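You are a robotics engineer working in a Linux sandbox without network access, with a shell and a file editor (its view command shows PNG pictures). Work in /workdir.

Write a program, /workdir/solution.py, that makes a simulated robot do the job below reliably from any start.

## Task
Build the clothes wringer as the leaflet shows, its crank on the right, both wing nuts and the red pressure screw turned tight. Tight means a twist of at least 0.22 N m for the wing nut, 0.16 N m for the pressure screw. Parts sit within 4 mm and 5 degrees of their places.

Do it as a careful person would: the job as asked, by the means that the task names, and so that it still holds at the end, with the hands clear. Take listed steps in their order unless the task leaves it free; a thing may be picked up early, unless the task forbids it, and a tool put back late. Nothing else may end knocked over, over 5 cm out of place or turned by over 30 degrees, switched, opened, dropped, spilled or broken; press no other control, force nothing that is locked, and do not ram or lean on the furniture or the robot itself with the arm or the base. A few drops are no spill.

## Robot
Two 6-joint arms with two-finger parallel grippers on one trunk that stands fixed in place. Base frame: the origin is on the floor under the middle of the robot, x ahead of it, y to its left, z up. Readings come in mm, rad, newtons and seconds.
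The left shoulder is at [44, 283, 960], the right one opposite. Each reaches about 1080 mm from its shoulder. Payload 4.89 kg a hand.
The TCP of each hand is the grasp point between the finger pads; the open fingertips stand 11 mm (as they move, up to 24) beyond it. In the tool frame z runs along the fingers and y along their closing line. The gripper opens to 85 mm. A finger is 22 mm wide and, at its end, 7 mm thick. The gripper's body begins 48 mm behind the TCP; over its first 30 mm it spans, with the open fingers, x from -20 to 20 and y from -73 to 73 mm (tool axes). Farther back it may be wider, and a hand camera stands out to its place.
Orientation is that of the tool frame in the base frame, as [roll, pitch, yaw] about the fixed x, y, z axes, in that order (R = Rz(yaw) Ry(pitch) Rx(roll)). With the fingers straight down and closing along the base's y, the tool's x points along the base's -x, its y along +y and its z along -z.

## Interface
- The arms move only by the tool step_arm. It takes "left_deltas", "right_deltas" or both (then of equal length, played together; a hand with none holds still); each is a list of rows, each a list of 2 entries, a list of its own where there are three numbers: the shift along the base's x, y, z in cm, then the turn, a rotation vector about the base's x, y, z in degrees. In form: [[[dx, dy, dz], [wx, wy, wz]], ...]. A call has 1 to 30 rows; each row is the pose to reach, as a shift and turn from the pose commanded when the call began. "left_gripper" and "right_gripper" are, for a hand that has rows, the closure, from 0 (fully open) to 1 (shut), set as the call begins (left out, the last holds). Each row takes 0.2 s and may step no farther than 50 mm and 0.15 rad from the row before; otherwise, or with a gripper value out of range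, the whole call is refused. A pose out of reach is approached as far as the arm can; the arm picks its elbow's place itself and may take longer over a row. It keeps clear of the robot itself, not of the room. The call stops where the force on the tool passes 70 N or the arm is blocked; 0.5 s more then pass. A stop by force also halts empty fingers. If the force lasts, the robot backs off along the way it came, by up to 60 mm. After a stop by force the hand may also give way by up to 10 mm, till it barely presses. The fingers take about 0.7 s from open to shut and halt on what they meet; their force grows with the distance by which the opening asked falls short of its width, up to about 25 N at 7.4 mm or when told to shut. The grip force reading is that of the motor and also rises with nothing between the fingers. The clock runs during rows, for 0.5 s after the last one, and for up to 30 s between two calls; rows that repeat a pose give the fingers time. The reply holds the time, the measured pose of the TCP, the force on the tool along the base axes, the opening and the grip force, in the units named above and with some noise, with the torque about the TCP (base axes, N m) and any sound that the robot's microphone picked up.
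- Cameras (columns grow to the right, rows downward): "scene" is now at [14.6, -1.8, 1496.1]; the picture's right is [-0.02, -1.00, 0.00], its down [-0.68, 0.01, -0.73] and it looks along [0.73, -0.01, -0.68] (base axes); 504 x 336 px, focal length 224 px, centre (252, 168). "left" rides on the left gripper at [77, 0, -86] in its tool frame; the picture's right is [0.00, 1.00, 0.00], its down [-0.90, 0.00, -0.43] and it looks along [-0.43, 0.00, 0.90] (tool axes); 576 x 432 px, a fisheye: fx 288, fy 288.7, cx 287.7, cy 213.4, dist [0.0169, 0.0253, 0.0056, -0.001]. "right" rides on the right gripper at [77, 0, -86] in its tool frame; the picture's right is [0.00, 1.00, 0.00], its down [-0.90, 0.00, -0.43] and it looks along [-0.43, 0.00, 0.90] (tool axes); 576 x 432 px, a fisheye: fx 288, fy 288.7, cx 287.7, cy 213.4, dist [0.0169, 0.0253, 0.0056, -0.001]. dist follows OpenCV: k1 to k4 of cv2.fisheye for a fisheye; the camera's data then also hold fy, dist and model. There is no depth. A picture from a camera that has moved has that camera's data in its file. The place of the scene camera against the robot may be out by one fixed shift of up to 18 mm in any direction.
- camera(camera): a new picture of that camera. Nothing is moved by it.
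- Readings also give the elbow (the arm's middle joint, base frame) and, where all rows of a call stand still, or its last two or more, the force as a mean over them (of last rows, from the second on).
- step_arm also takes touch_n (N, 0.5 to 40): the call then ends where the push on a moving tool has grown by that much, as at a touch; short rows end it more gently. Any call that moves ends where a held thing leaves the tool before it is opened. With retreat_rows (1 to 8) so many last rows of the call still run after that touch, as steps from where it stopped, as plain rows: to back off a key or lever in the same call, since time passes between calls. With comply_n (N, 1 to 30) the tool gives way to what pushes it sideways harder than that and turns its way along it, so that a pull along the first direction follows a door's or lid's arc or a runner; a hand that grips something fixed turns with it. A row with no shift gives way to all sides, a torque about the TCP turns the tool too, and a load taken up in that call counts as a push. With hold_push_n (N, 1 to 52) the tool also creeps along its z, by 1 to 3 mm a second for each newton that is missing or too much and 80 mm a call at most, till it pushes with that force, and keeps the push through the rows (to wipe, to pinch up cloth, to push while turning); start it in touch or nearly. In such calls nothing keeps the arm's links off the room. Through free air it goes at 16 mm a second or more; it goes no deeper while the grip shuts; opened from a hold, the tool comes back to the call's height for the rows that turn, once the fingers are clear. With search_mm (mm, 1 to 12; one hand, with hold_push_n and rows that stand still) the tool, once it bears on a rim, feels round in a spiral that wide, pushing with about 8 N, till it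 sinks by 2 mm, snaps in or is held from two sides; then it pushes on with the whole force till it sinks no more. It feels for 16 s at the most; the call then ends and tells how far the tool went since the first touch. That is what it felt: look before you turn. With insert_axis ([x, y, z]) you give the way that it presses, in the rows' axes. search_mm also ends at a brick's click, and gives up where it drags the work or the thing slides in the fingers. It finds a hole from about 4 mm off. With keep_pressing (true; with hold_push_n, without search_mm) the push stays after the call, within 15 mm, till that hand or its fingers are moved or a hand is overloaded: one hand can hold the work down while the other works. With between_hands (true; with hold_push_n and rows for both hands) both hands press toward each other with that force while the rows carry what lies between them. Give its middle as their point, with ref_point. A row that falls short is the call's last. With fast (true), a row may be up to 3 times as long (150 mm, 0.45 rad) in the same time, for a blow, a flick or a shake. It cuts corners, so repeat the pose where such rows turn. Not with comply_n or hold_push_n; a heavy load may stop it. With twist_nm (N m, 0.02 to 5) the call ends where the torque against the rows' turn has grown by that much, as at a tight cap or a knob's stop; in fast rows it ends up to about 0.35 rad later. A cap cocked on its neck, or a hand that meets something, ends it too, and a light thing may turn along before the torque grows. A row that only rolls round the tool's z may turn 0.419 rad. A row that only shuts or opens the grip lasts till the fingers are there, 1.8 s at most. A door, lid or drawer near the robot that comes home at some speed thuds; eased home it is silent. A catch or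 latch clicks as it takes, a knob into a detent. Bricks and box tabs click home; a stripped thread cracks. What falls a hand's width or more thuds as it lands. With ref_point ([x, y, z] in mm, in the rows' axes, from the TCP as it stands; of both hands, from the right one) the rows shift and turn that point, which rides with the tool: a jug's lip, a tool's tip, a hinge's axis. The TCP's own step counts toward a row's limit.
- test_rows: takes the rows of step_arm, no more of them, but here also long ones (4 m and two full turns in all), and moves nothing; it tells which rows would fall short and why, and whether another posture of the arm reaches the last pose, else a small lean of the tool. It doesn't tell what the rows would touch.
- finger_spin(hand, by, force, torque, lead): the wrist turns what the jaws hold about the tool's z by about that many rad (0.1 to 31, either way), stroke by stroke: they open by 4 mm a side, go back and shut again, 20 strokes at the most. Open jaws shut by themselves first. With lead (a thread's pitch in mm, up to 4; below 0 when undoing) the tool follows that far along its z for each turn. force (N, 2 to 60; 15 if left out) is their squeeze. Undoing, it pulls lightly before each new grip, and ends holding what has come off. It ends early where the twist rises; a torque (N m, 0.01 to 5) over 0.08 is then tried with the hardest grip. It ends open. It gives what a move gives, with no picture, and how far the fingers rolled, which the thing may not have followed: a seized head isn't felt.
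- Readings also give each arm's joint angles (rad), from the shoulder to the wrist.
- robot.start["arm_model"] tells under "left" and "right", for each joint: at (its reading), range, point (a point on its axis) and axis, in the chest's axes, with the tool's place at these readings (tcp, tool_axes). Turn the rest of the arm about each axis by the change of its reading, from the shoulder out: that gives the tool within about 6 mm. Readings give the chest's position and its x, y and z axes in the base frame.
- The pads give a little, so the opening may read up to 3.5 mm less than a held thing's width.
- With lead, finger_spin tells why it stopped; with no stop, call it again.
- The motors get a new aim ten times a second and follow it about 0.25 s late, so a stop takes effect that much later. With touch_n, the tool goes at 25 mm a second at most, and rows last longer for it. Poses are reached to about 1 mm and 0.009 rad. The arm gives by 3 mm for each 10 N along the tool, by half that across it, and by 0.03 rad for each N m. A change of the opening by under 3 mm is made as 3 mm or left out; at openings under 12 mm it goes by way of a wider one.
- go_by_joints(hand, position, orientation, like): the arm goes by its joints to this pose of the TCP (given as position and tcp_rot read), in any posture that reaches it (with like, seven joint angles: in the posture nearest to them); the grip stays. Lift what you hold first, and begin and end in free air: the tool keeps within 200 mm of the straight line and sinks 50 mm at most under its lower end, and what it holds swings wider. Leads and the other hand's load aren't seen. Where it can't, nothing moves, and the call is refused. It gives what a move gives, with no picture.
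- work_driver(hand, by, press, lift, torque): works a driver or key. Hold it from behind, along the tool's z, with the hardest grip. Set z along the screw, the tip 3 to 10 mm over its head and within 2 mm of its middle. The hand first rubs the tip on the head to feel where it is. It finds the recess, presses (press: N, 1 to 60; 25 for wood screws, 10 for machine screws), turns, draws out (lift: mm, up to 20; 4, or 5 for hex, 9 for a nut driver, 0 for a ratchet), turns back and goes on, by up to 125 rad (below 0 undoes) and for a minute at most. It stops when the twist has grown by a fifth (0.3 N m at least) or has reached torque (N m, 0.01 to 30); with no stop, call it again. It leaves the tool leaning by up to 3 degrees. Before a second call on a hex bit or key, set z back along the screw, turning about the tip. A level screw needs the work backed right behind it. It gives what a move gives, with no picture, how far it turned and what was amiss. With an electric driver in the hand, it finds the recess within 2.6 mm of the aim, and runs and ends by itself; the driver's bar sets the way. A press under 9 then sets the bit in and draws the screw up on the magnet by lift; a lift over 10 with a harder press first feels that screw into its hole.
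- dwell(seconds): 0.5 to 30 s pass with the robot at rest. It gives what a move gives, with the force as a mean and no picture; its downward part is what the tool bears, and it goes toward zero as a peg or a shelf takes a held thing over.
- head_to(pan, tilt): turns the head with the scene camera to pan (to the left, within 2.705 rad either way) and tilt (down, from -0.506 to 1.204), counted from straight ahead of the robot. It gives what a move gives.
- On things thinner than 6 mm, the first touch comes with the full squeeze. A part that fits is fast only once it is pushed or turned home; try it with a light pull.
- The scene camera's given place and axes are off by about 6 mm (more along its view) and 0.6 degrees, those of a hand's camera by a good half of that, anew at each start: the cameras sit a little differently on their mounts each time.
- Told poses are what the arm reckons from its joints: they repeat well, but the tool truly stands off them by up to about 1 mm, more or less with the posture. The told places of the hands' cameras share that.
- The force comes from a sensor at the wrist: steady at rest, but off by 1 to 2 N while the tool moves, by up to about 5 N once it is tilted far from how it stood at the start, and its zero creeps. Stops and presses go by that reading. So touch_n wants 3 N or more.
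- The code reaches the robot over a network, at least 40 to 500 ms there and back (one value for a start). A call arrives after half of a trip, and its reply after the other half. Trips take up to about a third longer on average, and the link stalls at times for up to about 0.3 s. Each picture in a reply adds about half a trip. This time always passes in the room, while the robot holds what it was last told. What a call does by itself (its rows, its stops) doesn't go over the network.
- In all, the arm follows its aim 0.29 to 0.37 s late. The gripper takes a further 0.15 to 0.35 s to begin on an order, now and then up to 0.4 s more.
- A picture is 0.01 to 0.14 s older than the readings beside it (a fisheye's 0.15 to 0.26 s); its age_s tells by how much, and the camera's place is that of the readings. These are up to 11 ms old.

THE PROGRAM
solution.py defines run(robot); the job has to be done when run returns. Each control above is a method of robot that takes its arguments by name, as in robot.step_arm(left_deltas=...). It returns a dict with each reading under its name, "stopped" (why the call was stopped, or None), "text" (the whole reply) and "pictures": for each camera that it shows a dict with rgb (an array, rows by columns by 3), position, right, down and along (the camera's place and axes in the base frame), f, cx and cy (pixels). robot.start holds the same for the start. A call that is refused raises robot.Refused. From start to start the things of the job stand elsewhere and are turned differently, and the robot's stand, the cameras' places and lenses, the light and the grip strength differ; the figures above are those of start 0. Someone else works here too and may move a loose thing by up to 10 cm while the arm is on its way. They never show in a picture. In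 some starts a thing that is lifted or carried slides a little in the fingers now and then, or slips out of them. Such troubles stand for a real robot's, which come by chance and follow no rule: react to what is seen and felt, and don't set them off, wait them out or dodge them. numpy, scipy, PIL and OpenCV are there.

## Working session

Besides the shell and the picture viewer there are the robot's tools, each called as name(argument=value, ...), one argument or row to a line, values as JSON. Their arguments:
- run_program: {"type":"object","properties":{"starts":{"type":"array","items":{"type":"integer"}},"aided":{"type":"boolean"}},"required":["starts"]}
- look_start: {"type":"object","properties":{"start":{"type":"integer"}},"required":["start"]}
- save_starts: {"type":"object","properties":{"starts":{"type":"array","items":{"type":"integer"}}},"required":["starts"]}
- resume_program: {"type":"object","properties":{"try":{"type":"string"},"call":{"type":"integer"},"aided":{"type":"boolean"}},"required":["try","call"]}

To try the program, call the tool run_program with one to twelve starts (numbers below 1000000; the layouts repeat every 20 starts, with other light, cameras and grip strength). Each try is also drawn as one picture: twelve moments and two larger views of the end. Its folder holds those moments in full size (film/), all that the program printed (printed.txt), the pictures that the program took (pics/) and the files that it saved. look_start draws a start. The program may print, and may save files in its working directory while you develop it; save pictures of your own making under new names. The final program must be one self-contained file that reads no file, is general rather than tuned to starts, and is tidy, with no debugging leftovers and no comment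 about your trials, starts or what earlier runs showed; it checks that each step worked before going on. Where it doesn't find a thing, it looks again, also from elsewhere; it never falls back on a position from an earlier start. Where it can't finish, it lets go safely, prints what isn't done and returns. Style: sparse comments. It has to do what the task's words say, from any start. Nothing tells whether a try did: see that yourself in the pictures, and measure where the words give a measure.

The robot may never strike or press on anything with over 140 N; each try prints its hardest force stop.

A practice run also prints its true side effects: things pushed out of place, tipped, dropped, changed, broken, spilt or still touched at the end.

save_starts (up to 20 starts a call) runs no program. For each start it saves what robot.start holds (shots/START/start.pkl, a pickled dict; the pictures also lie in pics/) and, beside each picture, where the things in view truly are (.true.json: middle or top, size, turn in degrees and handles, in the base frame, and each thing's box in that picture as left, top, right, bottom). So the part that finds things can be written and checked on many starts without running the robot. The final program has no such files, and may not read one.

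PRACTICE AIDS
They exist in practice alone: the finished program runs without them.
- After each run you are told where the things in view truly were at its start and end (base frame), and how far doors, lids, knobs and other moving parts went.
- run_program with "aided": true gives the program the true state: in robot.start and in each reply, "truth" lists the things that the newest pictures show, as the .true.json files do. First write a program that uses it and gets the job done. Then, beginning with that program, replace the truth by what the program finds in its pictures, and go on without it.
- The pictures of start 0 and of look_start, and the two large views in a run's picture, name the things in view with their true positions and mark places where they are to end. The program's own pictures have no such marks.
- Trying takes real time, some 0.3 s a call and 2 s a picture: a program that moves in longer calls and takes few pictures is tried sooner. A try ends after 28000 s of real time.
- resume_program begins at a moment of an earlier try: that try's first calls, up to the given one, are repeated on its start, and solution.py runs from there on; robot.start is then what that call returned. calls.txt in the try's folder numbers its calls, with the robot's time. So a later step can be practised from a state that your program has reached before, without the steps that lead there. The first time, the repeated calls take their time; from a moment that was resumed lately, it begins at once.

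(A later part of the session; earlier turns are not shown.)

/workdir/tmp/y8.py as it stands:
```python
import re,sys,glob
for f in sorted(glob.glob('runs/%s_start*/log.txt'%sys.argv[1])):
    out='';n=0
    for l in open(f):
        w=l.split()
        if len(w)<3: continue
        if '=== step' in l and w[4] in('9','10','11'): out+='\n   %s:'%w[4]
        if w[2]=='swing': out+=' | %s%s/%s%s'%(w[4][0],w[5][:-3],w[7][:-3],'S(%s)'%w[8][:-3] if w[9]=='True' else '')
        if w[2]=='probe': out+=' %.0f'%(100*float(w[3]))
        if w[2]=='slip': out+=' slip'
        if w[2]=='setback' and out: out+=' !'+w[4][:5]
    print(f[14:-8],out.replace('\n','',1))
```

```bash
cd /workdir && for s in 63 74 77 78 82 85 90 99; do echo "-- $s"; grep -h "setback\|FAILED\|lost\|no room\|short" runs/027_start$s/log.txt | cut -c1-200; done; python3 tmp/y8.py 027 | cut -c1-220
```

```text
-- 63
140 364s   short (right hand out of reach, approached as far as the arm can: row 24 (row 24: the arm would meet the robot's body; short by 15.0 mm and 0.052 rad)) (790.1 -16.8 875.9) (0.6 1.2 0.6 85.3
233 604s setback the part slipped out of the fingers T233:(-124 -129 13)/77.0 233:(-168 105 13)/138.0
234 605s lost brass bearing (-123.1 107.4 160.3)
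-- 74
262 742s setback the fingers met something T262:(-48 -153 14)/4.0 262:(1 111 133)/91.0
274 777s setback the fingers met something T274:(-48 -153 14)/4.0 274:(1 111 133)/91.0
794 2120s setback the fingers met something T794:(-237 62 -2)/-73.0 794:(-14 110 210)/33.0
856 2324s   short (left hand out of reach, approached as far as the arm can: row 18 (row 18: the arm would meet the robot's body; short by 29.0 mm and 0.07 rad)) (755.5 196.9 1109.8) (0.4 0.5 1.5 159.
1172 3095s setback stopped in row 22 (left hand): the arm was blocked (arm near the robot's body); the commanded pose is now the measured one T1172:(14 -109 210)/101.0 1172:(-14 110 210)/33.0
1720 4293s   short (left hand out of reach, approached as far as the arm can: row 4 (row 4: the arm would meet the other arm; short by 4.0 mm and 0.0 rad)) (765.2 -73.1 863.3) (0.6 1.1 1.3 198.2 123.0
1720 4293s setback a pose was out of reach T1720:(-46 -0 110)/-89.0 1720:(-60 0 15)/-89.0
-- 77
21 48s   short (right hand out of reach, approached as far as the arm can: row 10 (row 10: the arm would meet the robot's body; short by 3.0 mm and 0.035 rad)) (736.2 2.0 927.2) (0.6 1.0 0.9 93.1 147.
1258 3353s setback the part slipped out of the fingers T1258:(-104 -313 15)/-15.0 1241:(-61 -0 15)/-90.0
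1259 3354s lost feed board (-110.3 -286.4 178.6)
-- 78
514 1360s setback stopped in row 20 (right hand): the arm was blocked (arm near the robot's body); the commanded pose is now the measured one T514:(-14 109 210)/83.0 514:(-173 -71 6)/-75.0
-- 82
10 18s   short (left hand out of reach, approached as far as the arm can: row 11 (row 11: the arm would meet the robot's body; short by 16.0 mm and 0.14 rad)) (681.7 17.4 924.5) (0.7 0.9 1.1 96.9 147.
329 739s setback the part slipped out of the fingers T329:(-90 196 16)/-1.0
330 740s lost top bar (-89.4 195.1 70.3)
696 1641s setback the part slipped out of the fingers T696:(-14 110 210)/25.0 696:(-184 -59 5)/-5.0
697 1642s lost wing nut (-140.5 -130.3 113.9)
-- 85
347 869s   short (left hand out of reach, approached as far as the arm can: row 11 (row 11: the arm would meet the robot's body; short by 8.0 mm and 0.087 rad)) (771.8 -1.3 840.1) (0.6 1.1 1.1 137.9 1
1783 3854s   short (right hand out of reach, approached as far as the arm can: row 1 (row 1: the arm is stretched; short by 0.0 mm and 0.052 rad)) (979.0 -151.8 990.9) (-0.0 1.1 0.5 101.9 45.4 -75.5)
1795 3883s setback a pose was out of reach T1795:(-5 -2 199)/103.0
1807 3918s   short (right hand out of reach, approached as far as the arm can: row 1 (row 1: the arm is stretched; short by 0.0 mm and 0.07 rad)) (978.8 -151.3 990.4) (-0.0 1.1 0.4 100.6 45.2 -76.7)
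1819 3948s setback a pose was out of reach T1819:(-5 -2 199)/103.0
-- 90
1454 3295s   short (right hand out of reach, approached as far as the arm can: row 1 (row 1: the arm is stretched; short by 0.0 mm and 0.052 rad)) (936.9 90.9 979.7) (0.2 1.2 0.6 145.0 41.8 -38.3)
1466 3325s setback a pose was out of reach T1466:(0 -2 199)/106.0
-- 99
43 117s setback the part slipped out of the fingers T43:(-135 17 7)/-91.0
44 118s lost drip pan (-94.5 8.5 163.1)
164 485s setback the part slipped out of the fingers T164:(-82 340 11)/108.0 164:(0 108 82)/-90.0
165 486s lost wooden bearing (-122.6 337.4 167.1)
1227 2873s setback the fingers met something T1227:(-216 -135 9)/-138.0
63    9: | l0/180 9 9 19 | l0/52S(31) 0 -3 -8 -9 -0 | l0/180 26 | l0/52S(33) 51
   10: | r15/90 8 11 | r15/52S(28) 10 -10 4 1 2 | r15/90 10 | r15/52S(32) 45
   11: | l15/90 15 | l15/52S(14) 9 4 4 2 4 | l15/90 13 | l30/52S(16) 131
69    9: | l0/180 8 16 | l0/52S(33) 4 6 2 9 3 | l0/180 30 | l0/52S(28) 38 19 15 16 13 | l0/52S(30) 57
   10: | r0/180 8 13 | r0/52S(30) 13 9 1 10 10 | r0/52S(33) 15 11 18 19 14 | r0/52S(29) 57
   11: | r0/180 12 | r0/52S(19) 7 8 8 8 7 | r0/180 66
72    9: | l0/180 9 11 | l0/52S(28) 12 -5 2 3 14 | l0/52S(26) 36 0 5 10 7 | l0/52S(29) 47
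   10: | r15/90 3 8 8 7 slip | r15/52S(28) 5 5 -1 2 12 | r15/52S(32) 57
   11: | l0/180 25 | l0/52S(17) 11 12 5 7 3 | l0/180 74
73    9: | l15/90 12 | l15/52S(29) 28 10 6 9 14 | l15/52S(31) 59
   10: | r15/90 slip | l45/30S(31) 5 1 | r15/90 9 slip | r30/52S(31) 25 38 33
   11: | l30/90 29 | r45/52S(17) 66
74    9: | l0/180 11 | l0/52S(29) 10 -1 -0 -2 -0 | l0/180 31 | l0/52S(29) 44 17 4 3 4 | l0/180 13 | l0/52S(28) 49
   10: !finge | r0/180 11 | r0/52S(33) 7 2 1 0 2 | r0/180 23 | r0/52S(25) -0 2 -1 0 -1 | r0/180 27 | r0/52S(26) !in | r0/52S(26) 42 14 3 5 2 | r0/180 31 | r0/52S(35) 61
   11: | r15/90 5 3 5 1 4 3 6 5 3 5 3 3 3 18 | r15/52S(23) 7 3 3 3 2 | r15/90 54 !pose
75    9: | l0/180 9 14 | l0/52S(34) -1 -2 6 7 3 | l0/180 17 | l0/52S(25) 33 13 8 7 6 | l0/180 30 | l0/52S(26) 40 18 14 12 12 | l0/52S(31) 54
   10: | r0/180 11 | r0/52S(29) 12 5 -0 6 3 | r0/180 22 | r0/52S(28) 40 14 12 7 8 | r0/180 21 | r0/52S(27) 54
   11: | l0/180 19 | l0/52S(17) 14 12 8 5 5 | l0/180 73
77    9: | l0/180 10 11 | l0/52S(31) 19 6 -3 -6 -7 | l0/180 20 | l0/52S(34) 47
   10: | r0/180 8 14 | r0/52S(31) 4 -6 5 -4 -4 | r0/180 26 | r0/52S(34) 55
   11: | r0/180 18 | r0/52S(22) -0 1 4 5 -0 | r0/180 91 !part
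78    9: | l0/180 10 | l0/52S(31) !in | l0/52S(31) -5 5 6 5 10 | l0/52S(33) 45
   10: | r15/90 6 11 | r15/52S(30) 2 -4 4 7 2 | r15/90 18 | r15/52S(32) 49
   11: | l15/90 22 | r15/52S(16) 13 9 4 1 6 | l15/90 -6 -6 -6 -7 -9 29 | r15/52S(15) 39
82    9: | l0/180 13 | l0/52S(26) 15 -7 -7 -4 -4 | l0/180 30 | l0/52S(32) 50
   10: !part | r0/180 15 | r0/52S(30) 7 -3 -2 4 1 | r0/180 24 | r0/52S(31) 39 17 8 13 8 | r0/52S(31) 53
   11: | l0/180 20 | l0/52S(22) 8 7 4 5 4 | l0/180 84
85    9: | r60/90 6 2 3 2 7 1 2 2 1 -0 4 6 4 8 8 2 2 3 5 3 3 7 10 3 25 | r45/52S(26) 34 -6 8 5 6 | r60/90 45
   10: | r45/90 3 2 4 5 4 1 4 -1 5 2 3 -0 2 2 5 0 3 2 2 2 2 1 1 2 0 0 1 -1 slip | r45/52S(70) 3 2 2 4 4 | r30/90 2 13 | r45/52S(42) 12 15 12 3 7 | r30/90 13 | r30/52S(33) 66
   11: | r45/90 5 3 8 3 5 5 5 6 6 2 4 3 4 3 6 5 2 6 1 1 5 -9 -4 3 -2 -2 28 | r45/52S(28) !pose | r45/52S(26) !pose | r45/52S(25) 73
90    9: | l15/90 5 slip | l15/52S(28) -0 -1 6 2 5 | l15/90 14 | l15/52S(26) 50
   10: | r60/90 2 3 3 2 3 4 3 2 2 1 2 3 7 3 5 2 4 2 -1 4 2 1 2 4 17 | r45/52S(34) 1 -3 -4 13 5 | r45/52S(29) 46
   11: | l30/90 21 | r60/52S(51) !pose | r60/52S(51) 122
99    9: | l30/90 13 | l45/30S(24) 6 14 -1 -9 4 | l30/90 5 slip | r60/52S(46) 53
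   10: | r30/90 slip | r60/52S(66) slip | r45/52S(40) 1 7 -2 | r30/90 12 | r45/52S(32) 24 -5 -5 1 1 | r30/90 4 0 slip | r30/52S(27) 55
   11: !finge | r45/90 3 -6 -16 46
```

```bash
cd /workdir && cat src/i_threads.py
```

```text
# ---------------------------------------------------------------- turning nuts and the screw

NOTCH = 7.5
STIFF = 0.1


class Wrench:
    """A hand that turns a nut or the screw clockwise, between the headings top and end: to and fro while the thread
    runs free, in one short pull once it is stiff. The side forces tell it where to grip (centre) and what to turn
    about (axis)."""

    def __init__(self, cell, part):
        self.cell, self.part, self.thread, self.wide = cell, part, part.kind.thread, part.kind.thread.span + 14
        self.centre = self.axis = shift(*part.T[:2, 3], (cell.frame @ part.seat)[2, 3] + self.thread.level)
        cost, self.arm, self.hold, self.top, self.length = min(self.swings(), key=lambda swing: swing[0], default=[None] * 5)
        if cost is None:
            raise Setback(f"there is no way to turn the {part.kind.name}")
        self.end, self.zero = self.top - self.length, np.zeros(4)
        self.guard = 0.12 + 0.13 * np.hypot(*self.hold[:2, 2])  # a leaning hand feels twist less clearly
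        note("swing", cost, self.arm.name, slope(self.hold[:3, 2], -EZ), self.top, self.length, (heading(part.T) - self.top + 30) % 180 - 30, part.stiff)

    def swings(self):
        """Yields the cost, arm, hold, top and length of each stroke that there is room for."""
        obstacles = self.cell.obstacles(self.part)
        for arm, lean, flip in itertools.product(self.cell.arms, (0, 15, 30, 45, 60, 75), (0, 180)):
            beyond = 7 * np.sin(np.radians(lean)) - 5 * np.cos(np.radians(lean))
            hold = shift(beyond) @ tiptoe(lean, self.thread.core) @ rz(flip)
            tools = np.array([self.centre @ rz(-NOTCH * k) @ hold for k in range(48)])
            qs = arm.linkage.joints(tools)
            costs = np.where(arm.linkage.reaches(shift(z=45) @ tools), strain(qs), np.nan)
            within = np.flatnonzero(np.isfinite(costs))
            if len(within):
                rooms = clearance(arm.linkage.spheres(qs[within], hand_spheres(self.wide)), obstacles + [arm.other.parked], 2)
                costs[within[rooms < 0.9]] = np.nan
            for length, first in itertools.product((7, 4) if self.part.stiff else (24, 12), range(48)):
                run = (first + np.arange(length + 1)) % 48
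                jump = np.abs(np.diff(qs[run], axis=0)).max()
                if np.isfinite(costs[run]).all() and jump < 0.4:
                    cost = costs[run].max() + 12 / length + jump + np.abs(qs[run, 5]).max() / 10 + lean / 150
                    cost += self.cell.whims() / 2
                    if self.part.stiff:
                        # With a small lead the pads' edges drive the wings; at 90 degrees only friction on the tips does.
                        lead = (heading(self.part.T) + NOTCH * first + 30) % 180 - 30
                        cost += max(self.thread.lead - lead, 0) / 3 + max(lead - self.thread.lead - 10, 0) / 9
                    yield cost, arm, hold, -NOTCH * first, NOTCH * length

    def start(self):
        """The heading of the first grip."""
        if self.part.stiff:
            return self.top
        return self.end + (heading(self.part.T) - 20 * (self.length == 180) - self.end) % self.length

    def tool_at(self, angle, rise=0):
        return shift(z=rise) @ self.centre @ rz(angle) @ self.hold

    @property
    def left(self):
        """The degrees that remain of the stroke."""
        return (heading(self.arm.T @ inv(self.hold)) - self.end + 60) % 360 - 60

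    def load(self, readings=1):
        """The force on the tool and its torque about the axis, as a mean over some readings."""
        arm, loads = self.arm, []
        for k in range(readings):
            self.cell.follow(arm, [arm.T] * (k > 0))
            loads.append([*arm.force, arm.torque[2] + np.cross(arm.T[:3, 3] - self.axis[:3, 3], arm.force)[2] / 1000])
        note("   loads", [round(l[3], 2) for l in loads]) if readings > 1 else None
        return np.mean(loads, 0)

    @property
    def on_tips(self):
        return self.arm.width > self.thread.span - 5

    def grip(self):
        """Shuts the jaws on the hub; on the tips of the wings only so far that they cannot snap past them."""
        self.zero = self.load()
        self.cell.jaws(self.arm, self.thread.span - 3.5)
        if self.arm.width < self.thread.span - 2:
            with suppress(Slip):
                self.cell.jaws(self.arm, 0)
        note("  shut", self.arm.width, (self.load() - self.zero)[:3], (self.load() - self.zero)[3])
        if not self.thread.core - 5 < self.arm.width < self.thread.span + 3:
            raise Setback("the fingers missed the wings")
        self.centre = shift(*0.6 * (self.load() - self.zero)[:2] / GIVE) @ self.centre

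    def release(self):
        with suppress(Slip):
            self.cell.jaws(self.arm, self.wide)

    def turn(self, degrees, pace, twist):
        """Turns what the jaws hold, following the thread down and giving way to the present force;
        returns whether it has met this much more twist."""
        arm, ease = self.arm, shift(*(self.load() - self.zero)[:3] / GIVE)
        poses = [ease @ self.axis @ shift(z=(self.thread.pitch + 1) * angle / 360) @ rz(angle) @ inv(self.axis) @ arm.T
                 for angle in np.linspace(0, -degrees, int(degrees / pace) + 2)[1:]]
        stopped = self.cell.follow(arm, poses + poses[-1:] * 2, twist_nm=twist)
        note("  turn", stopped, self.left, (self.load() - self.zero)[:3], (self.load() - self.zero)[3], (arm.T - self.axis)[2, 3], self.axis[:2, 3], arm.width)
        return stopped

    def run_on(self):
        """Turns to the end of the stroke; returns False where the thread seems to get stiff on the way."""
        width, tips = self.arm.width, self.on_tips
        while self.left > 4:
            degrees = self.left / np.ceil(self.left / (32 if tips else 48))
            stopped = self.turn(degrees, 6, self.guard)
            if tips and abs(self.arm.width - width) > 0.85:
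                raise Slip("the fingers slide over the wings")
            if stopped or (self.load() - self.zero)[3] > self.guard - 0.02:
                return False
            if degrees > 25:
                error = np.linalg.solve(np.eye(2) - rz(-degrees)[:2, :2], (self.load() - self.zero)[:2] / GIVE)
                self.axis = shift(*np.clip(0.3 * error, -0.5, 0.5)) @ self.axis
        return True

    def probe(self, degrees, twist):
        """Turns slowly up to this twist and lets go; returns the twist that it bore, against the reading with open jaws."""
        wanted = twist - (self.load() - self.zero)[3]
        if wanted > 0.04:
            self.turn(np.clip(0.8 * self.left, 1, degrees), 1.5, max(wanted, 0.12))
        held = self.load(3)
        self.release()
        twist = (held - self.load(3))[3]
        note("  probe", twist)
        return twist

    def run_down(self):
        """Turns till the thread gets stiff or the wings fall out of step; returns the twist that it has surely borne."""
        for _ in range(int(14 * 360 / self.length) + 30):
            if self.left < 4:
                back = [self.tool_at(angle) for angle in np.arange(self.end, self.top + 1, NOTCH)]
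                self.cell.follow(self.arm, back + back[-1:] * 2)
            self.grip()
            if self.thread.core + 4 < self.arm.width < self.thread.span - 2:
                return 0
            if self.run_on():
                self.release()
                continue
            twist = self.probe(6, 0.4)
            if twist > STIFF:
                self.part.stiff = True
                return twist - 0.15
        raise Setback(f"the {self.part.kind.name} does not get tight")

    def pull(self, enough):
        """Returns the twist that the thread has surely borne: in two probes running, or in one with much to spare."""
        self.part.pulls += 1
        twist = 0
        for _ in range(5):
            self.grip()
            tips, before = self.on_tips, twist
            twist = self.probe(7 if tips else 30, enough + 0.1)
            sure, self.part.stiff = max(min(before, twist), twist - 0.15), max(before, twist) > STIFF
            if sure > enough or self.left < 2 or (tips and twist < before - 0.03):
                break
        return sure

    def drive(self):
        """Returns whether the thread is tight."""
        enough = self.thread.tight + max(0.09 - 0.02 * self.part.pulls, 0.03)
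        try:
            self.part.twist = self.pull(enough) if self.part.stiff else self.run_down()
        except Slip:
            note("  slip", self.arm.width, self.left)
            self.part.stiff, self.part.twist = True, 0
        return self.part.twist > enough


class Builder(Fitter):
    def read_wings(self, part, views):
        """Finds a nut's or screw's heading and height on its thread; returns how far it has sunk."""
        seat = part.seat
        kind, others = part.kind, self.bodies(part)
        shifts, tried, found = rises(*np.arange(-16, 3, 1.0)), [], []
        for yaw in range(0, 180, 8):
            T = self.frame @ seat @ rz(yaw)
            scores = match(kind, T, views, None, others, shifts)
            tried.append((scores.max(), shift(*shifts[scores.argmax()]) @ T))
        for _, T in sorted(tried, key=lambda t: -t[0])[:4]:
            body = Body(kind.shape, T, (1.5, 1.5, 2, 0.02, 0.02, 0.15))
            fit([body], [view.but(play=(0.4, 0.001)) for view in views], others, (3, 2, 1.5))
            found.append(body)
        body = max(found, key=lambda b: b.support)
        note("wings", body.support, body.count, difference(inv(self.frame) @ body.T, seat), views=views, bodies=[body])
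        if body.support < 0.25 or not sits(kind, body.T, self.frame @ seat):
            part.seat = None
            raise Setback(f"the {kind.name} cannot be made out on its thread")
        part.T = body.T
        return (seat - inv(self.frame) @ body.T)[2, 3]

    def tighten(self, part):
        """Has one go at a nut or the screw; returns whether it is tight and has come down all the way."""
        wrench, points = Wrench(self, part), place(part.T, part.shape.points[::12])
        arm = wrench.arm
        self.park(arm.other)
        self.travel(arm, wrench.tool_at(wrench.top - wrench.length / 2, 45), wrench.wide)
        angles = np.linspace(wrench.end, wrench.top, 7)
        swept = [arm.cloud([wrench.tool_at(angle, rise) for angle in angles for rise in (0, 45)])]
        views = [self.view(arm)]
        views += filter(None, [self.look(arm.other, points, 170, 65, views, self.bodies(part), swept)])
        self.read_wings(part, views)
        wrench.centre = wrench.axis = shift(*part.T[:2, 3], wrench.centre[2, 3])
        self.travel(arm, wrench.tool_at(wrench.start(), 45))
        try:
            if self.feel(arm, wrench.tool_at(wrench.start())):
                raise Setback("the fingers met something")
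            tight = wrench.drive()
        finally:
            wrench.release()
            self.line(arm, shift(z=45) @ arm.T, 15)
            self.refind_frame()
        arm, views = self.nearest(points.mean(0)), []
        self.park(arm.other)
        for lean in (50, 65):
            views += filter(None, [self.look(arm, points, 170, lean, views, self.bodies(part))])
        if self.read_wings(part, views) < part.kind.thread.travel and tight:
            raise Setback(f"the {part.kind.name} jams before it is home")
        return tight

    def advance(self, kind, seat):
        """Makes the next move towards a filled seat; returns whether none is left to make."""
        part = next((part for part in self.parts if part.seat is seat), None)
        if part is None:
            self.step(kind, seat)
            return False
        if kind.thread and not self.tighten(part):
            return False
        tightness = f" and has borne a twist of {part.twist:.2f} N m or more" if kind.thread else ""
        print(f"The {kind.name} is in place{tightness}.")
        return True

    def stand_back(self):
        """Puts down what a hand still holds, and takes both hands clear."""
        for arm in self.arms:
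            if arm.load:
                plan = Planner(self, arm.load).aside()
                if plan is None:
                    raise Setback(f"there is no place for the {arm.load.kind.name}")
                self.put_down(plan.then)
        for arm in self.arms:
            self.park(arm)
        return True

    def persist(self, action, *arguments):
        """Repeats an action till it reports success, and starts afresh after each setback."""
        self.setbacks = 0
        for _ in range(60):
            try:
                self.recover()
                if action(*arguments):
                    return
            except (Setback, ValueError, LookupError) as trouble:
                note("setback", str(trouble) if isinstance(trouble, Setback) else traceback.format_exc()[-900:])
                self.setbacks += 1
                if self.setbacks > 12:
                    raise Setback(trouble)
                print(f"Trying again: {trouble}.")
                with suppress(Setback):
                    self.recover()
                    for arm in self.arms:
                        self.park(arm)
        raise Setback("the step does not come to an end")
```

```bash
cd /workdir && echo 78; awk '$1>=505 && $1<=520' runs/027_start78/log.txt | cut -c1-220; echo ...; grep -n "=== step 1[12]" runs/027_start78/log.txt; awk '/=== step 12/{exit} {print}' runs/027_start78/log.txt | tail -32 | cut -c1-200
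```

```text
78
506 1326s frame anew 0.54 (-0.3 -0.1 -0.7 0.0 -0.1 0.0)
511 1345s wings 0.49 266.55 (-0.1 -0.5 -7.5 -0.4 -0.4 84.0) #51 T511:(-14 109 210)/83.0 511:(-173 -71 6)/-75.0
511 1345s swing 1.95 left 0.00 -127.50 52.50 31.62 True
514 1360s   reply step_arm stopped in row 20 (right hand): the arm was blocked (arm near the robot's body); the commanded pose is now the measured one ()
514 1360s setback stopped in row 20 (right hand): the arm was blocked (arm near the robot's body); the commanded pose is now the measured one T514:(-14 109 210)/83.0 514:(-173 -71 6)/-75.0
516 1368s swing 2.02 left 0.00 -307.50 52.50 31.62 True
520 1380s wings 0.42 297.96 (-0.4 -0.2 -6.1 -0.6 -0.3 82.5) #52 T520:(-14 109 210)/83.0 520:(-173 -71 6)/-75.0
...
449:989 2565s === step 11 pressure screw
650:1359 3409s === step 12 feed board
1292 3264s   turn True 25.17 (-0.3 0.3 -0.3) -0.07 25.47 (841.5 42.8) 50.80
1293 3266s   reply step_arm stopped in row 3 (left hand): the torque grew by the amount asked; the commanded pose is now the measured one ()
1293 3266s   turn True 25.06 (-0.9 0.3 -0.2) -0.06 25.47 (841.5 42.8) 50.80
1295 3268s    loads (-0.1 -0.1 -0.1)
1298 3272s    loads (-0.0 -0.0 0.0)
1298 3272s   probe -0.07
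1299 3274s   shut 50.80 (0.1 0.1 0.1) -0.03
1300 3275s   reply step_arm stopped in row 2 (left hand): the torque grew by the amount asked; the commanded pose is now the measured one ()
1300 3275s   turn True 24.26 (0.7 -1.3 0.5) -0.08 25.57 (841.5 42.8) 50.80
1301 3277s   reply step_arm stopped in row 3 (left hand): the torque grew by the amount asked; the commanded pose is now the measured one ()
1301 3277s   turn True 24.20 (-0.1 0.4 0.2) -0.12 25.57 (841.5 42.8) 50.80
1303 3279s    loads (-0.1 -0.1 -0.1)
1306 3283s    loads (-0.0 -0.0 -0.0)
1306 3283s   probe -0.09
1307 3285s   shut 50.80 (0.2 -0.2 -0.2) -0.00
1308 3286s   reply step_arm stopped in row 2 (left hand): the torque grew by the amount asked; the commanded pose is now the measured one ()
1308 3286s   turn True 23.74 (-0.4 0.2 -0.5) -0.17 25.57 (841.5 42.8) 50.80
1309 3289s   turn False 19.16 (0.3 0.5 0.3) 0.26 25.57 (841.5 42.8) 51.30
1311 3291s    loads (0.2 0.2 0.3)
1314 3295s    loads (-0.0 -0.0 -0.0)
1314 3295s   probe 0.29
1326 3324s frame anew 0.55 (0.1 0.1 0.2 -0.0 0.1 0.0)
1330 3336s wings 0.47 198.79 (0.3 -0.1 -9.2 0.4 -0.3 60.5) #83 T1330:(-0 -2 199)/59.0
1330 3336s swing 2.01 right 15.00 -315.00 52.50 15.36 True
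1334 3349s wings 0.51 197.92 (0.2 -0.4 -10.1 0.1 0.2 59.9) #84 T1334:(-0 -2 199)/59.0
1338 3360s   shut 18.00 (-3.0 2.4 0.5) 0.35
1340 3362s    loads (0.4 0.4 0.4)
1343 3366s    loads (0.0 0.0 0.0)
1343 3366s   probe 0.39
1355 3396s frame anew 0.52 (0.2 -0.1 -0.1 0.0 -0.2 -0.1)
1359 3409s wings 0.48 198.96 (0.6 -0.2 -9.0 -0.0 0.9 58.4) #85 T1359:(-0 -2 199)/59.0
1359 3409s crank 1359 (-5 -29 810)/0/12 plain (2 0 873)/0/11
```

```bash
cd /workdir && echo 74; awk '($1>=250 && $1<=292) || ($1>=783 && $1<=800)|| ($1>=1160 && $1<=1176)|| ($1>=1705 && $1<=1754)' runs/027_start74/log.txt | cut -c1-200; echo 99;  awk '($1>=1215 && $1<=1245)' runs/027_start99/log.txt | cut -c1-200
```

```text
74
252 709s confirm 0.64 282.49 (0.8 1.2) (0.1 -0.4 -0.8 -0.9 -0.3 -0.6) #29
252 709s crank 252 (-5 -29 810)/0/11 plain (1 -0 873)/0/33
252 709s === step 6 brass bearing
257 725s close brass bearing 1.22 (2.5 0.9) (-47.4 -154.8 0.9) 0.91
257 725s plan brass bearing seat (2.2 right 14.4)
259 736s pregrasp 0.54 238.21 (-0.0 1.1 -0.9 0.7 0.8 0.3) #30
262 742s setback the fingers met something T262:(-48 -153 14)/4.0 262:(1 111 133)/91.0
268 757s close brass bearing 1.23 (0.9 0.5) (-47.8 -154.9 0.9) 0.10
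268 757s plan brass bearing seat (2.6 right 29.9)
271 770s pregrasp 0.57 234.26 (0.0 0.5 0.1 -2.0 -0.3 0.6) #31
274 777s setback the fingers met something T274:(-48 -153 14)/4.0 274:(1 111 133)/91.0
280 792s close brass bearing 1.22 (0.8 0.6) (-47.6 -154.7 0.5) 0.31
280 792s plan brass bearing seat (3.3 right 45.3)
283 804s pregrasp 0.64 232.28 (0.1 1.1 -0.1 -0.9 0.5 1.8) #32
289 816s grip 25.50 25.20 (-2.6 0.8 1.1)
291 818s measure 0.56 157.43 (-0.4 0.1 3.9 -0.0 8.5 0.0) #33
292 820s plan brass bearing seat (0.5 right 45.0)
784 2065s wings 0.49 259.71 (0.4 0.4 -7.7 -0.1 -0.1 32.4) #65 T784:(-237 62 -2)/-73.0 784:(-14 110 210)/33.0
784 2065s crank 784 (-5 -29 809)/0/11 plain (1 -0 873)/0/34
784 2065s === step 10 wing nut
788 2074s close wing nut 0.99 (0.7 4.0) (-228.1 64.6 -3.5) 89.10
788 2074s plan wing nut board (5.9 right 16.8)
791 2113s pregrasp 0.41 130.28 (1.1 -0.8 0.4 0.1 0.3 0.6) #66
794 2120s setback the fingers met something T794:(-237 62 -2)/-73.0 794:(-14 110 210)/33.0
800 2134s close wing nut 0.96 (2.8 1.3) (-228.0 65.2 -3.0) 89.80
800 2134s plan wing nut board (6.2 right 2.0)
1165 3067s frame anew 0.60 (0.1 0.2 -0.4 0.0 -0.0 0.0)
1169 3081s wings 0.49 269.96 (0.6 -0.7 -6.1 0.2 -0.2 100.9) #83 T1169:(14 -109 210)/101.0 1169:(-14 110 210)/33.0
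1169 3081s swing 1.96 right 0.00 -285.00 52.50 26.89 True
1172 3095s   reply step_arm stopped in row 22 (left hand): the arm was blocked (arm near the robot's body); the commanded pose is now the measured one ()
1172 3095s setback stopped in row 22 (left hand): the arm was blocked (arm near the robot's body); the commanded pose is now the measured one T1172:(14 -109 210)/101.0 1172:(-14 110 210)/33.0
1174 3104s swing 1.99 right 0.00 -285.00 52.50 26.89 True
1706 4263s plan feed board seat (0.1 left 61.5)
1710 4271s measure 0.59 445.52 (0.1 -0.7 -0.4 3.0 0.4 -0.2) 0.56 270.47 (-0.3 1.4 -0.4 -0.0 -0.0 0.0) #105
1710 4271s frame 0.58 922.35 (1.4 1.2 -0.4 -0.1 0.1 0.1)
1716 4284s measure 0.61 630.47 (-0.4 0.7 0.3 -1.9 0.1 0.0) 0.62 228.90 (-0.6 1.7 -0.6 -0.0 -0.0 0.1) #106
1720 4293s   short (left hand out of reach, approached as far as the arm can: row 4 (row 4: the arm would meet the other arm; short by 4.0 mm and 0.0 rad)) (765.2 -73.1 863.3) (0.6 1.1 1.3 198.2 123.0
1720 4293s setback a pose was out of reach T1720:(-46 -0 110)/-89.0 1720:(-60 0 15)/-89.0
1726 4320s plan feed board seat (0.3 left 0.3)
1730 4331s measure 0.59 448.51 (0.9 -0.5 -0.4 1.9 0.1 -0.1) 0.56 272.72 (-0.1 1.5 -0.6 -0.0 -0.0 -0.0) #107
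1730 4331s frame 0.59 912.92 (1.4 1.3 -0.1 -0.1 0.1 0.0)
1736 4345s measure 0.58 633.46 (-0.3 0.4 0.5 -1.7 0.1 0.1) 0.61 227.43 (-0.6 1.4 -0.2 -0.0 -0.0 0.0) #108
1740 4354s   leg (-0.1 -0.1 2.5) (0.6 -0.6 4.1)
1741 4357s   leg (-0.1 -0.1 2.5) (0.4 -0.6 3.9)
1742 4359s   leg (-0.1 -0.1 2.5) (0.5 -0.7 3.8)
1742 4359s descend 0.72
1747 4364s confirm 0.61 485.31 (1.3 1.9) (-1.2 0.7 -0.6 -0.1 1.9 -0.4) #109
1751 4382s press 1.84 left 29.96 (1.9 -1.0 2.7)
1752 4384s crank 1752 (-4 -29 809)/0/11 plain (1 -0 873)/0/34
99
1218 2854s wings 0.43 263.36 (0.7 -0.3 -6.8 -0.6 0.7 79.8) #83 T1218:(-15 110 210)/123.0 1218:(14 -110 211)/81.0
1218 2854s crank 1218 (-5 -30 810)/0/12 plain (2 0 873)/0/11
1218 2854s === step 11 pressure screw
1222 2861s close pressure screw 1.04 (2.0 1.6) (-197.4 -153.3 8.6) 91.08
1222 2861s plan pressure screw seat (2.5 right 12.1)
1224 2868s pregrasp 0.43 140.47 (0.0 -0.4 -0.6 -0.3 0.0 -0.8) #84
1227 2873s setback the fingers met something T1227:(-216 -135 9)/-138.0
1233 2887s close pressure screw 1.12 (0.9 2.2) (-196.6 -153.2 8.1) 89.55
1233 2887s plan pressure screw seat (2.6 right 45.8)
1235 2896s pregrasp 0.43 118.41 (-0.3 -2.2 -0.4 -1.0 -1.6 -2.2) #85
1242 2908s grip 50.10 50 (-1.8 1.0 1.5)
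1244 2909s measure 0.60 66.93 (0.2 0.0 6.3 -0.2 3.7 0.1) #86
1245 2911s plan pressure screw seat (0.2 right 46.2)
```

```bash
cd /workdir && cat src/f_cell.py src/d_kin.py
```

```text
# ---------------------------------------------------------------- the robot and what it knows of the table

OPEN = 85
TOUCH = 4.0
GIVE = 5.0  # the newtons that push the tool aside by a millimetre
AIMS = np.array([rz(azimuth) @ ry(-lean) @ DOWN @ rz(roll) for lean in (5, 20, 35, 50, 65, 80)
                 for azimuth in range(0, 360, 90 if lean < 10 else 20) for roll in range(0, 360, 45)])


class Setback(Exception):
    """A step went wrong and has to be thought over."""


class OutOfReach(Setback):
    pass


class Slip(Setback):
    pass


class Part:
    def __init__(self, kind):
        self.kind, self.shape = kind, kind.shape
        self.T, self.seat, self.misses = None, None, []
        self.stiff, self.pulls, self.twist = False, 0, 0

    @property
    def seated(self):
        return self.seat is not None

    @property
    def middle(self):
        return place(self.T, self.shape.middle)


class Arm:
    def __init__(self, name, side, start):
        self.name, self.side = name, side
        self.linkage = Linkage(side, np.add(start["chest position"], start["arm_model"][name]["point"][0]))
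        self.home = shift(500, side * 440, 1080) @ DOWN
        self.mount, self.load, self.grip, self.other, self.way_out = np.eye(4), None, None, None, []
        self.jams = 0
        self.read(start)
        self.parked = self.cloud([self.home])

    def read(self, reply):
        get = lambda key: np.array(reply[f"{self.name}_{key}"], float)
        self.T = pose(get("position"), Rotation.from_euler("xyz", get("tcp_rot")).as_matrix())
        self.q, self.width = np.delete(get("joint angles"), 2), float(get("gripper_width"))
        self.force, self.torque = get("contact_force"), get("wrist_torque")
        if self.load:
            self.load.T = self.T @ self.grip

    @property
    def at_home(self):
        return apart(self.T, self.home)[0] < 20

    def hand(self, width=None, slide=0):
        """The spheres of the hand and its load, in the tool's axes, with room for the load to pivot by so many degrees."""
        spheres = [hand_spheres(round(self.width if width is None else width))]
        if self.load:
            spheres += list(carried([ry(degrees) @ self.grip for degrees in {-slide, 0, slide}], self.load.shape.spheres))
        return np.vstack(spheres)

    def cloud(self, poses=()):
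        qs = self.linkage.joints(poses, 0.1) if len(poses) else self.q
        return Cloud(self.linkage.spheres(qs, self.hand()).reshape(-1, 4)), np.eye(4)

    def blocker(self):
        return hand_shape(round(self.width)), self.T


class Cell:
    def __init__(self, robot):
        self.robot = robot
        self.arms = [Arm("left", 1, robot.start), Arm("right", -1, robot.start)]
        self.arms[0].other, self.arms[1].other = self.arms[::-1]
        self.board, self.frame, self.parts, self.close_ups, self.setbacks = None, None, [], [], 0

    def whims(self, shape=None):
        """Random costs that grow with the setbacks, so that a choice that fails is not made over and over."""
        return RANDOM.uniform(0, min(0.3 * self.setbacks, 1.5), shape)

    def bodies(self, *without):
        """The frame and the parts, as pairs of shape and pose."""
        return [(FRAME, self.frame)] + [(p.shape, p.T) for p in self.parts if p.T is not None and p not in without]

    def obstacles(self, *without):
        if self.frame is None:
            return [(TRUNK, np.eye(4))]
        held = [arm.load for arm in self.arms]
        return ([(shape, self.board) for shape in (TABLE, BOARD, FIXTURES, KEEP_OUT)] + [(TRUNK, np.eye(4))]
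                + self.bodies(*without, *held))

    def surroundings(self, arm):
        """What an arm keeps clear of on its free ways."""
        return self.obstacles() + [arm.other.cloud()] + ([] if self.board is None else [(LAYER, self.board)])

    def follow(self, arm, poses, width=None, **options):
        """Plays tool poses as rows; returns whether a touch or a twist ended them early."""
        base = arm.T
        if width is not None:
            options[arm.name + "_gripper"] = float(np.clip(1 - width / 85.3, 0, 1))
        for k in range(0, len(poses), 30):
            steps = [difference(T, base) for T in poses[k:k + 30]]
            rows = [[(d[:3] / 10).tolist(), np.degrees(d[3:]).tolist()] for d in steps]
            try:
                reply = self.robot.step_arm(**{arm.name + "_deltas": rows}, **options)
            except self.robot.Refused as error:
                raise Setback(f"a move was refused: {error}")
            for each in self.arms:
                each.read(reply)
            stopped = reply["stopped"] or ""
            if "left the tool" in stopped or any(each.load and each.width < 1 for each in self.arms):
                raise Slip("the part slipped out of the fingers")
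            if "asked" in stopped:
                return True
            if stopped:
                raise Setback(stopped)
            if "out of reach" in reply["text"]:
                note("  short", [l for l in reply["text"].split("\n") if "out of reach" in l], arm.T[:3, 3], arm.q)
                raise OutOfReach("a pose was out of reach")
            base = poses[k:k + 30][-1]
        return False

    def line(self, arm, goal, pace=30, **options):
        """Moves the tool straight to the goal, by pace mm a row."""
        mm, degrees = apart(goal, arm.T)
        count = int(max(mm / pace, degrees / 7)) + 1
        return self.follow(arm, [blend(arm.T, goal, (k + 1) / count) for k in range(count)] + [goal], **options)

    def feel(self, arm, goal, force=TOUCH):
        """Moves the tool straight to the goal till it meets something twice in one place; returns whether it has."""
        touch = None
        while self.line(arm, goal, touch_n=force):
            if touch is not None and apart(goal, touch)[0] - apart(goal, arm.T)[0] < 2:
                return True
            touch = arm.T
        return False

    def settle(self, arm, goal):
        for _ in range(3):
            mm, degrees = apart(goal, arm.T)
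            if mm < 0.25 and degrees < 0.12:
                break
            self.line(arm, goal, 10)

    def jaws(self, arm, width):
        self.follow(arm, [arm.T], width)

    def path_to(self, arm, goal, width=None):
        q = arm.linkage.joints(goal, 0.05)
        if np.isnan(q).any():
            return None
        for slide in (9, 0) if arm.load and arm.load.kind.long else (0,):
            hand = np.unique(np.vstack([arm.hand(None, slide), arm.hand(width)]), axis=0)
            path = find_path(arm.linkage, arm.q, q, hand, self.surroundings(arm))
            if path is not None:
                return path
        return None

    def travel(self, arm, goal, width=None, path=None):
        path = self.path_to(arm, goal, width) if path is None else path
        if path is None and width is not None and width < arm.width:
            self.jaws(arm, width)
            path = self.path_to(arm, goal)
        if path is None:
            raise Setback("there is no free way for the arm")
        self.follow(arm, timed(arm.linkage, path) + [goal], width)

    def park(self, arm):
        if not arm.at_home:
            path = self.path_to(arm, arm.home)
            if path is None and not arm.other.at_home:
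                self.travel(arm.other, arm.other.home)
            self.travel(arm, arm.home, path=path)

    def view(self, arm):
        picture = self.robot.camera(camera=arm.name)["pictures"][arm.name]
        return View(picture, arm.name, arm.mount, [(each.width, each.T) for each in (arm, arm.other)])

    def look(self, arm, points, distance, lean=25, unlike=(), hiders=(), shun=(), width=OPEN):
        """Takes a picture of the points from about this distance and lean, and from another side than the
        views in unlike. Returns None where the arm finds no such place."""
        centre, tools, reaches = points.mean(0), np.tile(AIMS @ ry(18), (3, 1, 1)), np.repeat((1, 1.3, 1.7), len(AIMS))
        sights = np.tile(AIMS[:, :3, 2], (3, 1))
        tools[:, :3, 3] = centre - distance * reaches[:, None] * sights - tools[:, :3, :3] @ LENS
        qs = arm.linkage.joints(tools, -0.05)
        costs = 0.5 * np.abs(qs - arm.q).max(1) + strain(qs) + np.abs(slope(sights, -EZ) - lean) / 25 + 4 * (reaches - 1)
        costs += self.whims(len(costs)) / 2
        for view in unlike:
            costs += np.maximum(50 - slope(sights, centre - view.eye), 0) / 15
            costs += np.maximum(60 - slope(tools[:, :3, 1], view.T[:3, 0]), 0) / 60 * (view.name == arm.name)
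        options = [(costs[k], qs[k], tools[k]) for k in np.argsort(costs)[:np.isfinite(costs).sum()]]
        obstacles, hand, rated = self.surroundings(arm) + list(shun), arm.hand(width), []
        for cost, q, T in options:
            if len(rated) > 4 and cost > sorted(r[0] for r in rated)[2]:
                break
            if clearance(arm.linkage.spheres(q, hand), obstacles, 18)[0] >= 18:
                eye = place(T, LENS)
                seen = unit(points - eye) @ T[:3, :3] @ SIGHT > 0.72
                for shape, at in [(hand_shape(width), T), arm.other.blocker(), *hiders]:
                    seen &= ~shape.blocks(place(inv(at), eye), place(inv(at), points))
                rated.append((cost + 6 * (1 - seen.mean()), T))
        for _, T in sorted(rated, key=lambda r: r[0])[:6]:
            path = self.path_to(arm, T, width)
            if path is not None:
                with suppress(OutOfReach):
                    self.travel(arm, T, width, path)
                    return self.view(arm)
        return None


# ---------------------------------------------------------------- kinematics, collisions and paths

UPPER_ARM, FOREARM, WRIST_SIDE, WRIST_LINK, HAND = 425.0, 392.0, 134.0, 100.0, 242.0
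JOINT_LOW = np.array([-1.5, -1.2, 0.25, -1.0, 0.3, -2.95])
JOINT_HIGH = np.array([1.5, 1.85, 2.7, 4.6, 2.84, 2.95])
LEVERS = np.array([900, 900, 600, 350, 300, 150])
DOWN = np.diag([-1.0, 1, -1, 1])
LENS = np.array([77.0, 0, -86])
SIGHT = unit([-0.43, 0, 0.9])
RANDOM = np.random.default_rng(0)

# Spheres over the links: weights of (root, elbow, wrist, bend, head, link axis, sideways axis), and the radius.
LINK_SPHERES = np.array(
    [(0, 0, 0, 1, 0, k, 0, 48) for k in (-20, 10, 40, 70)]
    + [(0, 0, 1, 0, 0, 0, k, 50) for k in (-100, -70, -40, -10, 20)]
    + [(0, -0.05, 1.05, 0, 0, 0, k, 52) for k in (-30, 0)]
    + [(0, k, 1 - k, 0, 0, 0, 0, 50 + 16 * k) for k in np.linspace(0.1, 1, 10)]
    + [(k, 1 - k, 0, 0, 0, 0, -138, 68) for k in np.linspace(0, 0.75, 6)])


def dot(a, b):
    return (a * b).sum(-1)


class Linkage:
    """One arm in its elbow-up posture; side is 1 on the left and -1 on the right."""

    def __init__(self, side, root):
        self.side, self.root = side, root

    def chain(self, qs):
        """The tool poses and link spheres for rows of joint angles."""
        s, q = self.side, np.reshape(qs, (-1, 6)).T[..., None]
        out, across = np.cos(q[0]) * EX - s * np.sin(q[0]) * EY, s * np.sin(q[0]) * EX + np.cos(q[0]) * EY
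        way = lambda angle: np.sin(angle) * out + np.cos(angle) * EZ
        elbow = self.root + UPPER_ARM * way(q[1])
        wrist = elbow + FOREARM * way(q[1] + q[2])
        link = way(q[1] + q[2] - q[3] + np.pi / 2)
        z = np.sin(q[4]) * np.cross(across, link) - s * np.cos(q[4]) * across
        x = -np.cos(q[5]) * link + s * np.sin(q[5]) * np.cross(z, link)
        bend = wrist - s * WRIST_SIDE * across
        head = bend + WRIST_LINK * link
        tools = np.tile(np.eye(4), (len(z), 1, 1))
        tools[:, :3] = np.stack([x, np.cross(z, x), z, head + HAND * z], 2)
        centres = LINK_SPHERES[:, :7] @ np.stack([self.root + 0 * z, elbow, wrist, bend, head, link, s * across], 1)
        return tools, np.dstack([centres, np.tile(LINK_SPHERES[:, 7], (len(z), 1))])

    def spheres(self, qs, hand):
        tools, links = self.chain(qs)
        return np.concatenate([carried(tools, hand), links], 1)

    def joints(self, tools, slack=0.0):
        """The joint angles for tool poses; NaN where one is out of reach."""
        s, tools = self.side, np.asarray(tools)
        x, z = tools[..., :3, 0], tools[..., :3, 2]
        head = tools[..., :3, 3] - HAND * z - self.root
        radius2 = head[..., 0] ** 2 + head[..., 1] ** 2 - WRIST_SIDE ** 2
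        azimuth = np.arctan2(head[..., 1], head[..., 0]) + s * np.arctan2(WRIST_SIDE, np.sqrt(np.abs(radius2)))
        out = np.stack([np.cos(azimuth), np.sin(azimuth), 0 * azimuth], -1)
        across = out[..., [1, 0, 2]] * (-1, 1, 0)
        link = unit(np.cross(z, across) + 1e-9)
        r, h = dot(head - WRIST_LINK * link, out), head[..., 2] - WRIST_LINK * link[..., 2]
        cosine = np.clip((r * r + h * h - UPPER_ARM ** 2 - FOREARM ** 2) / (2 * UPPER_ARM * FOREARM), -1, 1)
        elbow = np.arccos(cosine)
        shoulder = np.arctan2(r, h) - np.arctan2(FOREARM * np.sin(elbow), UPPER_ARM + FOREARM * cosine)
        pitch = shoulder + elbow + np.pi / 2 - np.arctan2(dot(link, out), link[..., 2])
        q = np.stack([-s * azimuth, shoulder, elbow, (pitch + 1.3) % (2 * np.pi) - 1.3,
                      np.arccos(np.clip(-s * dot(z, across), -1, 1)),
                      np.arctan2(s * dot(x, np.cross(z, link)), -dot(x, link))], -1)
        fine = np.all((q > JOINT_LOW - slack) & (q < JOINT_HIGH + slack), -1) & (radius2 > 1e4)
        return np.where(fine[..., None], q, np.nan)

    def reaches(self, tools):
        return np.isfinite(self.joints(tools)[..., 0])

    def along(self, tools, slack=0.0):
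        """The joint angles for a run of nearby poses, or None unless the arm passes through all of them."""
        qs = self.joints(tools, slack)
        return None if np.isnan(qs).any() or np.abs(np.diff(qs, axis=0)).max(initial=0) > 1 else qs


def strain(q):
    """A cost for postures near the stretched elbow, the straight wrist or the end of the last joint."""
    excess = [3 * (0.55 - q[..., 2]), 3 * (abs(q[..., 4] - np.pi / 2) - 1), 2 * (abs(q[..., 5]) - 2.6)]
    return np.maximum(excess, 0).sum(0)


def carried(poses, spheres):
    poses = np.reshape(poses, (-1, 4, 4))
    centres = spheres[:, :3] @ poses[:, :3, :3].transpose(0, 2, 1) + poses[:, None, :3, 3]
    return np.dstack([centres, np.tile(spheres[:, 3], (len(poses), 1))])


class Cloud:
    """Spheres as an obstacle."""

    def __init__(self, spheres):
        self.centres, self.radii = spheres[:, :3], spheres[:, 3:]
        low, high = (self.centres - self.radii).min(0), (self.centres + self.radii).max(0)
        self.middle, self.half = (low + high) / 2, (high - low) / 2

    def gap(self, points):
        return (cdist(self.centres, points) - self.radii).min(0)


def clearance(spheres, obstacles, cap=15.0):
    """For each set of spheres, its least distance from the obstacles, counted up to cap."""
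    flat = spheres.reshape(-1, 4)
    least = np.full(len(flat), float(cap))
    for shape, T in obstacles:
        points = (flat[:, :3] - T[:3, 3]) @ T[:3, :3]
        beyond = np.abs(points - shape.middle) - shape.half
        near = np.flatnonzero(np.maximum(np.maximum(beyond[:, 0], beyond[:, 1]), beyond[:, 2]) - flat[:, 3] < least)
        for k in range(0, len(near), 4000):
            some = near[k:k + 4000]
            least[some] = np.minimum(least[some], shape.gap(points[some]) - flat[some, 3])
    return least.reshape(spheres.shape[:2]).min(1, initial=cap)


def find_path(linkage, start, goal, hand, obstacles, margin=14):
    """A smooth curve of joint angles that keeps clear of the obstacles, or None."""
    rise, draw_in = np.array([0, -1, 0, -1, 0, 0]), np.array([0, -0.55, 1, 0.45, 0, 0])
    detours = [(k * rise, k * rise) for k in (0, 0.12, 0.25, 0.4)]
    for size in np.linspace(0.3, 1.1, 90):
        detours.append([size * (RANDOM.uniform(0, 0.8) * rise + RANDOM.uniform(-0.1, 1.3) * draw_in
                                + RANDOM.normal(0, (0.2, 0, 0, 0.4, 0.4, 0.5))) for _ in range(2)])
    ends = clearance(linkage.spheres([start, goal], hand), obstacles, margin) - 1.5
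    for first, second in detours if ends[1] > -5 else ():
        knots = np.array([start, 0.85 * start + 0.15 * goal + first, 0.15 * start + 0.85 * goal + second, goal])
        span = np.abs(np.diff(knots, axis=0) * LEVERS).sum()
        u = np.linspace(0, 1, int(span / 15) + 8)[:, None]
        qs = np.hstack([(1 - u) ** 3, 3 * u * (1 - u) ** 2, 3 * u * u * (1 - u), u ** 3]) @ knots
        low, high = np.min([JOINT_LOW, start, goal], 0) - 1e-6, np.max([JOINT_HIGH, start, goal], 0) + 1e-6
        if np.any((qs < low) | (qs > high)):
            continue
        away = [np.linalg.norm((qs - q) * LEVERS, axis=1) for q in (start, goal)]
        needed = np.minimum(margin, np.minimum(*(end + 0.08 * d for end, d in zip(ends, away))))
        if all(np.all(clearance(linkage.spheres(qs[k::6], hand), obstacles, margin) >= needed[k::6])
               for k in (0, 3, 1, 4, 2, 5)):
            return qs
    return None


def timed(linkage, qs):
    """The tool poses, one for each row, that play a curve of joint angles with a soft start and stop."""
    tools = linkage.chain(qs)[0]
    turns = np.linalg.norm(rotvec(tools[1:, :3, :3] @ tools[:-1, :3, :3].transpose(0, 2, 1)), axis=1)
    rows = np.max([np.linalg.norm(np.diff(tools[:, :3, 3], axis=0), axis=1) / 44, turns / 0.135,
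                   np.abs(np.diff(qs, axis=0)).max(1) / 0.17], 0)
    clock = np.r_[0, np.cumsum(rows + 1e-9)]
    count = int(clock[-1]) + 3
    pace = np.minimum(np.minimum(np.arange(count) + 1, count - np.arange(count)) * 0.4, 1)
    moments = np.cumsum(pace) / pace.sum() * clock[-1]
    if np.diff(np.r_[0, moments]).max() > 1:
        moments = np.linspace(0, clock[-1], count + 1)[1:]
    return list(linkage.chain(np.column_stack([np.interp(moments, clock, q) for q in qs.T]))[0])
```

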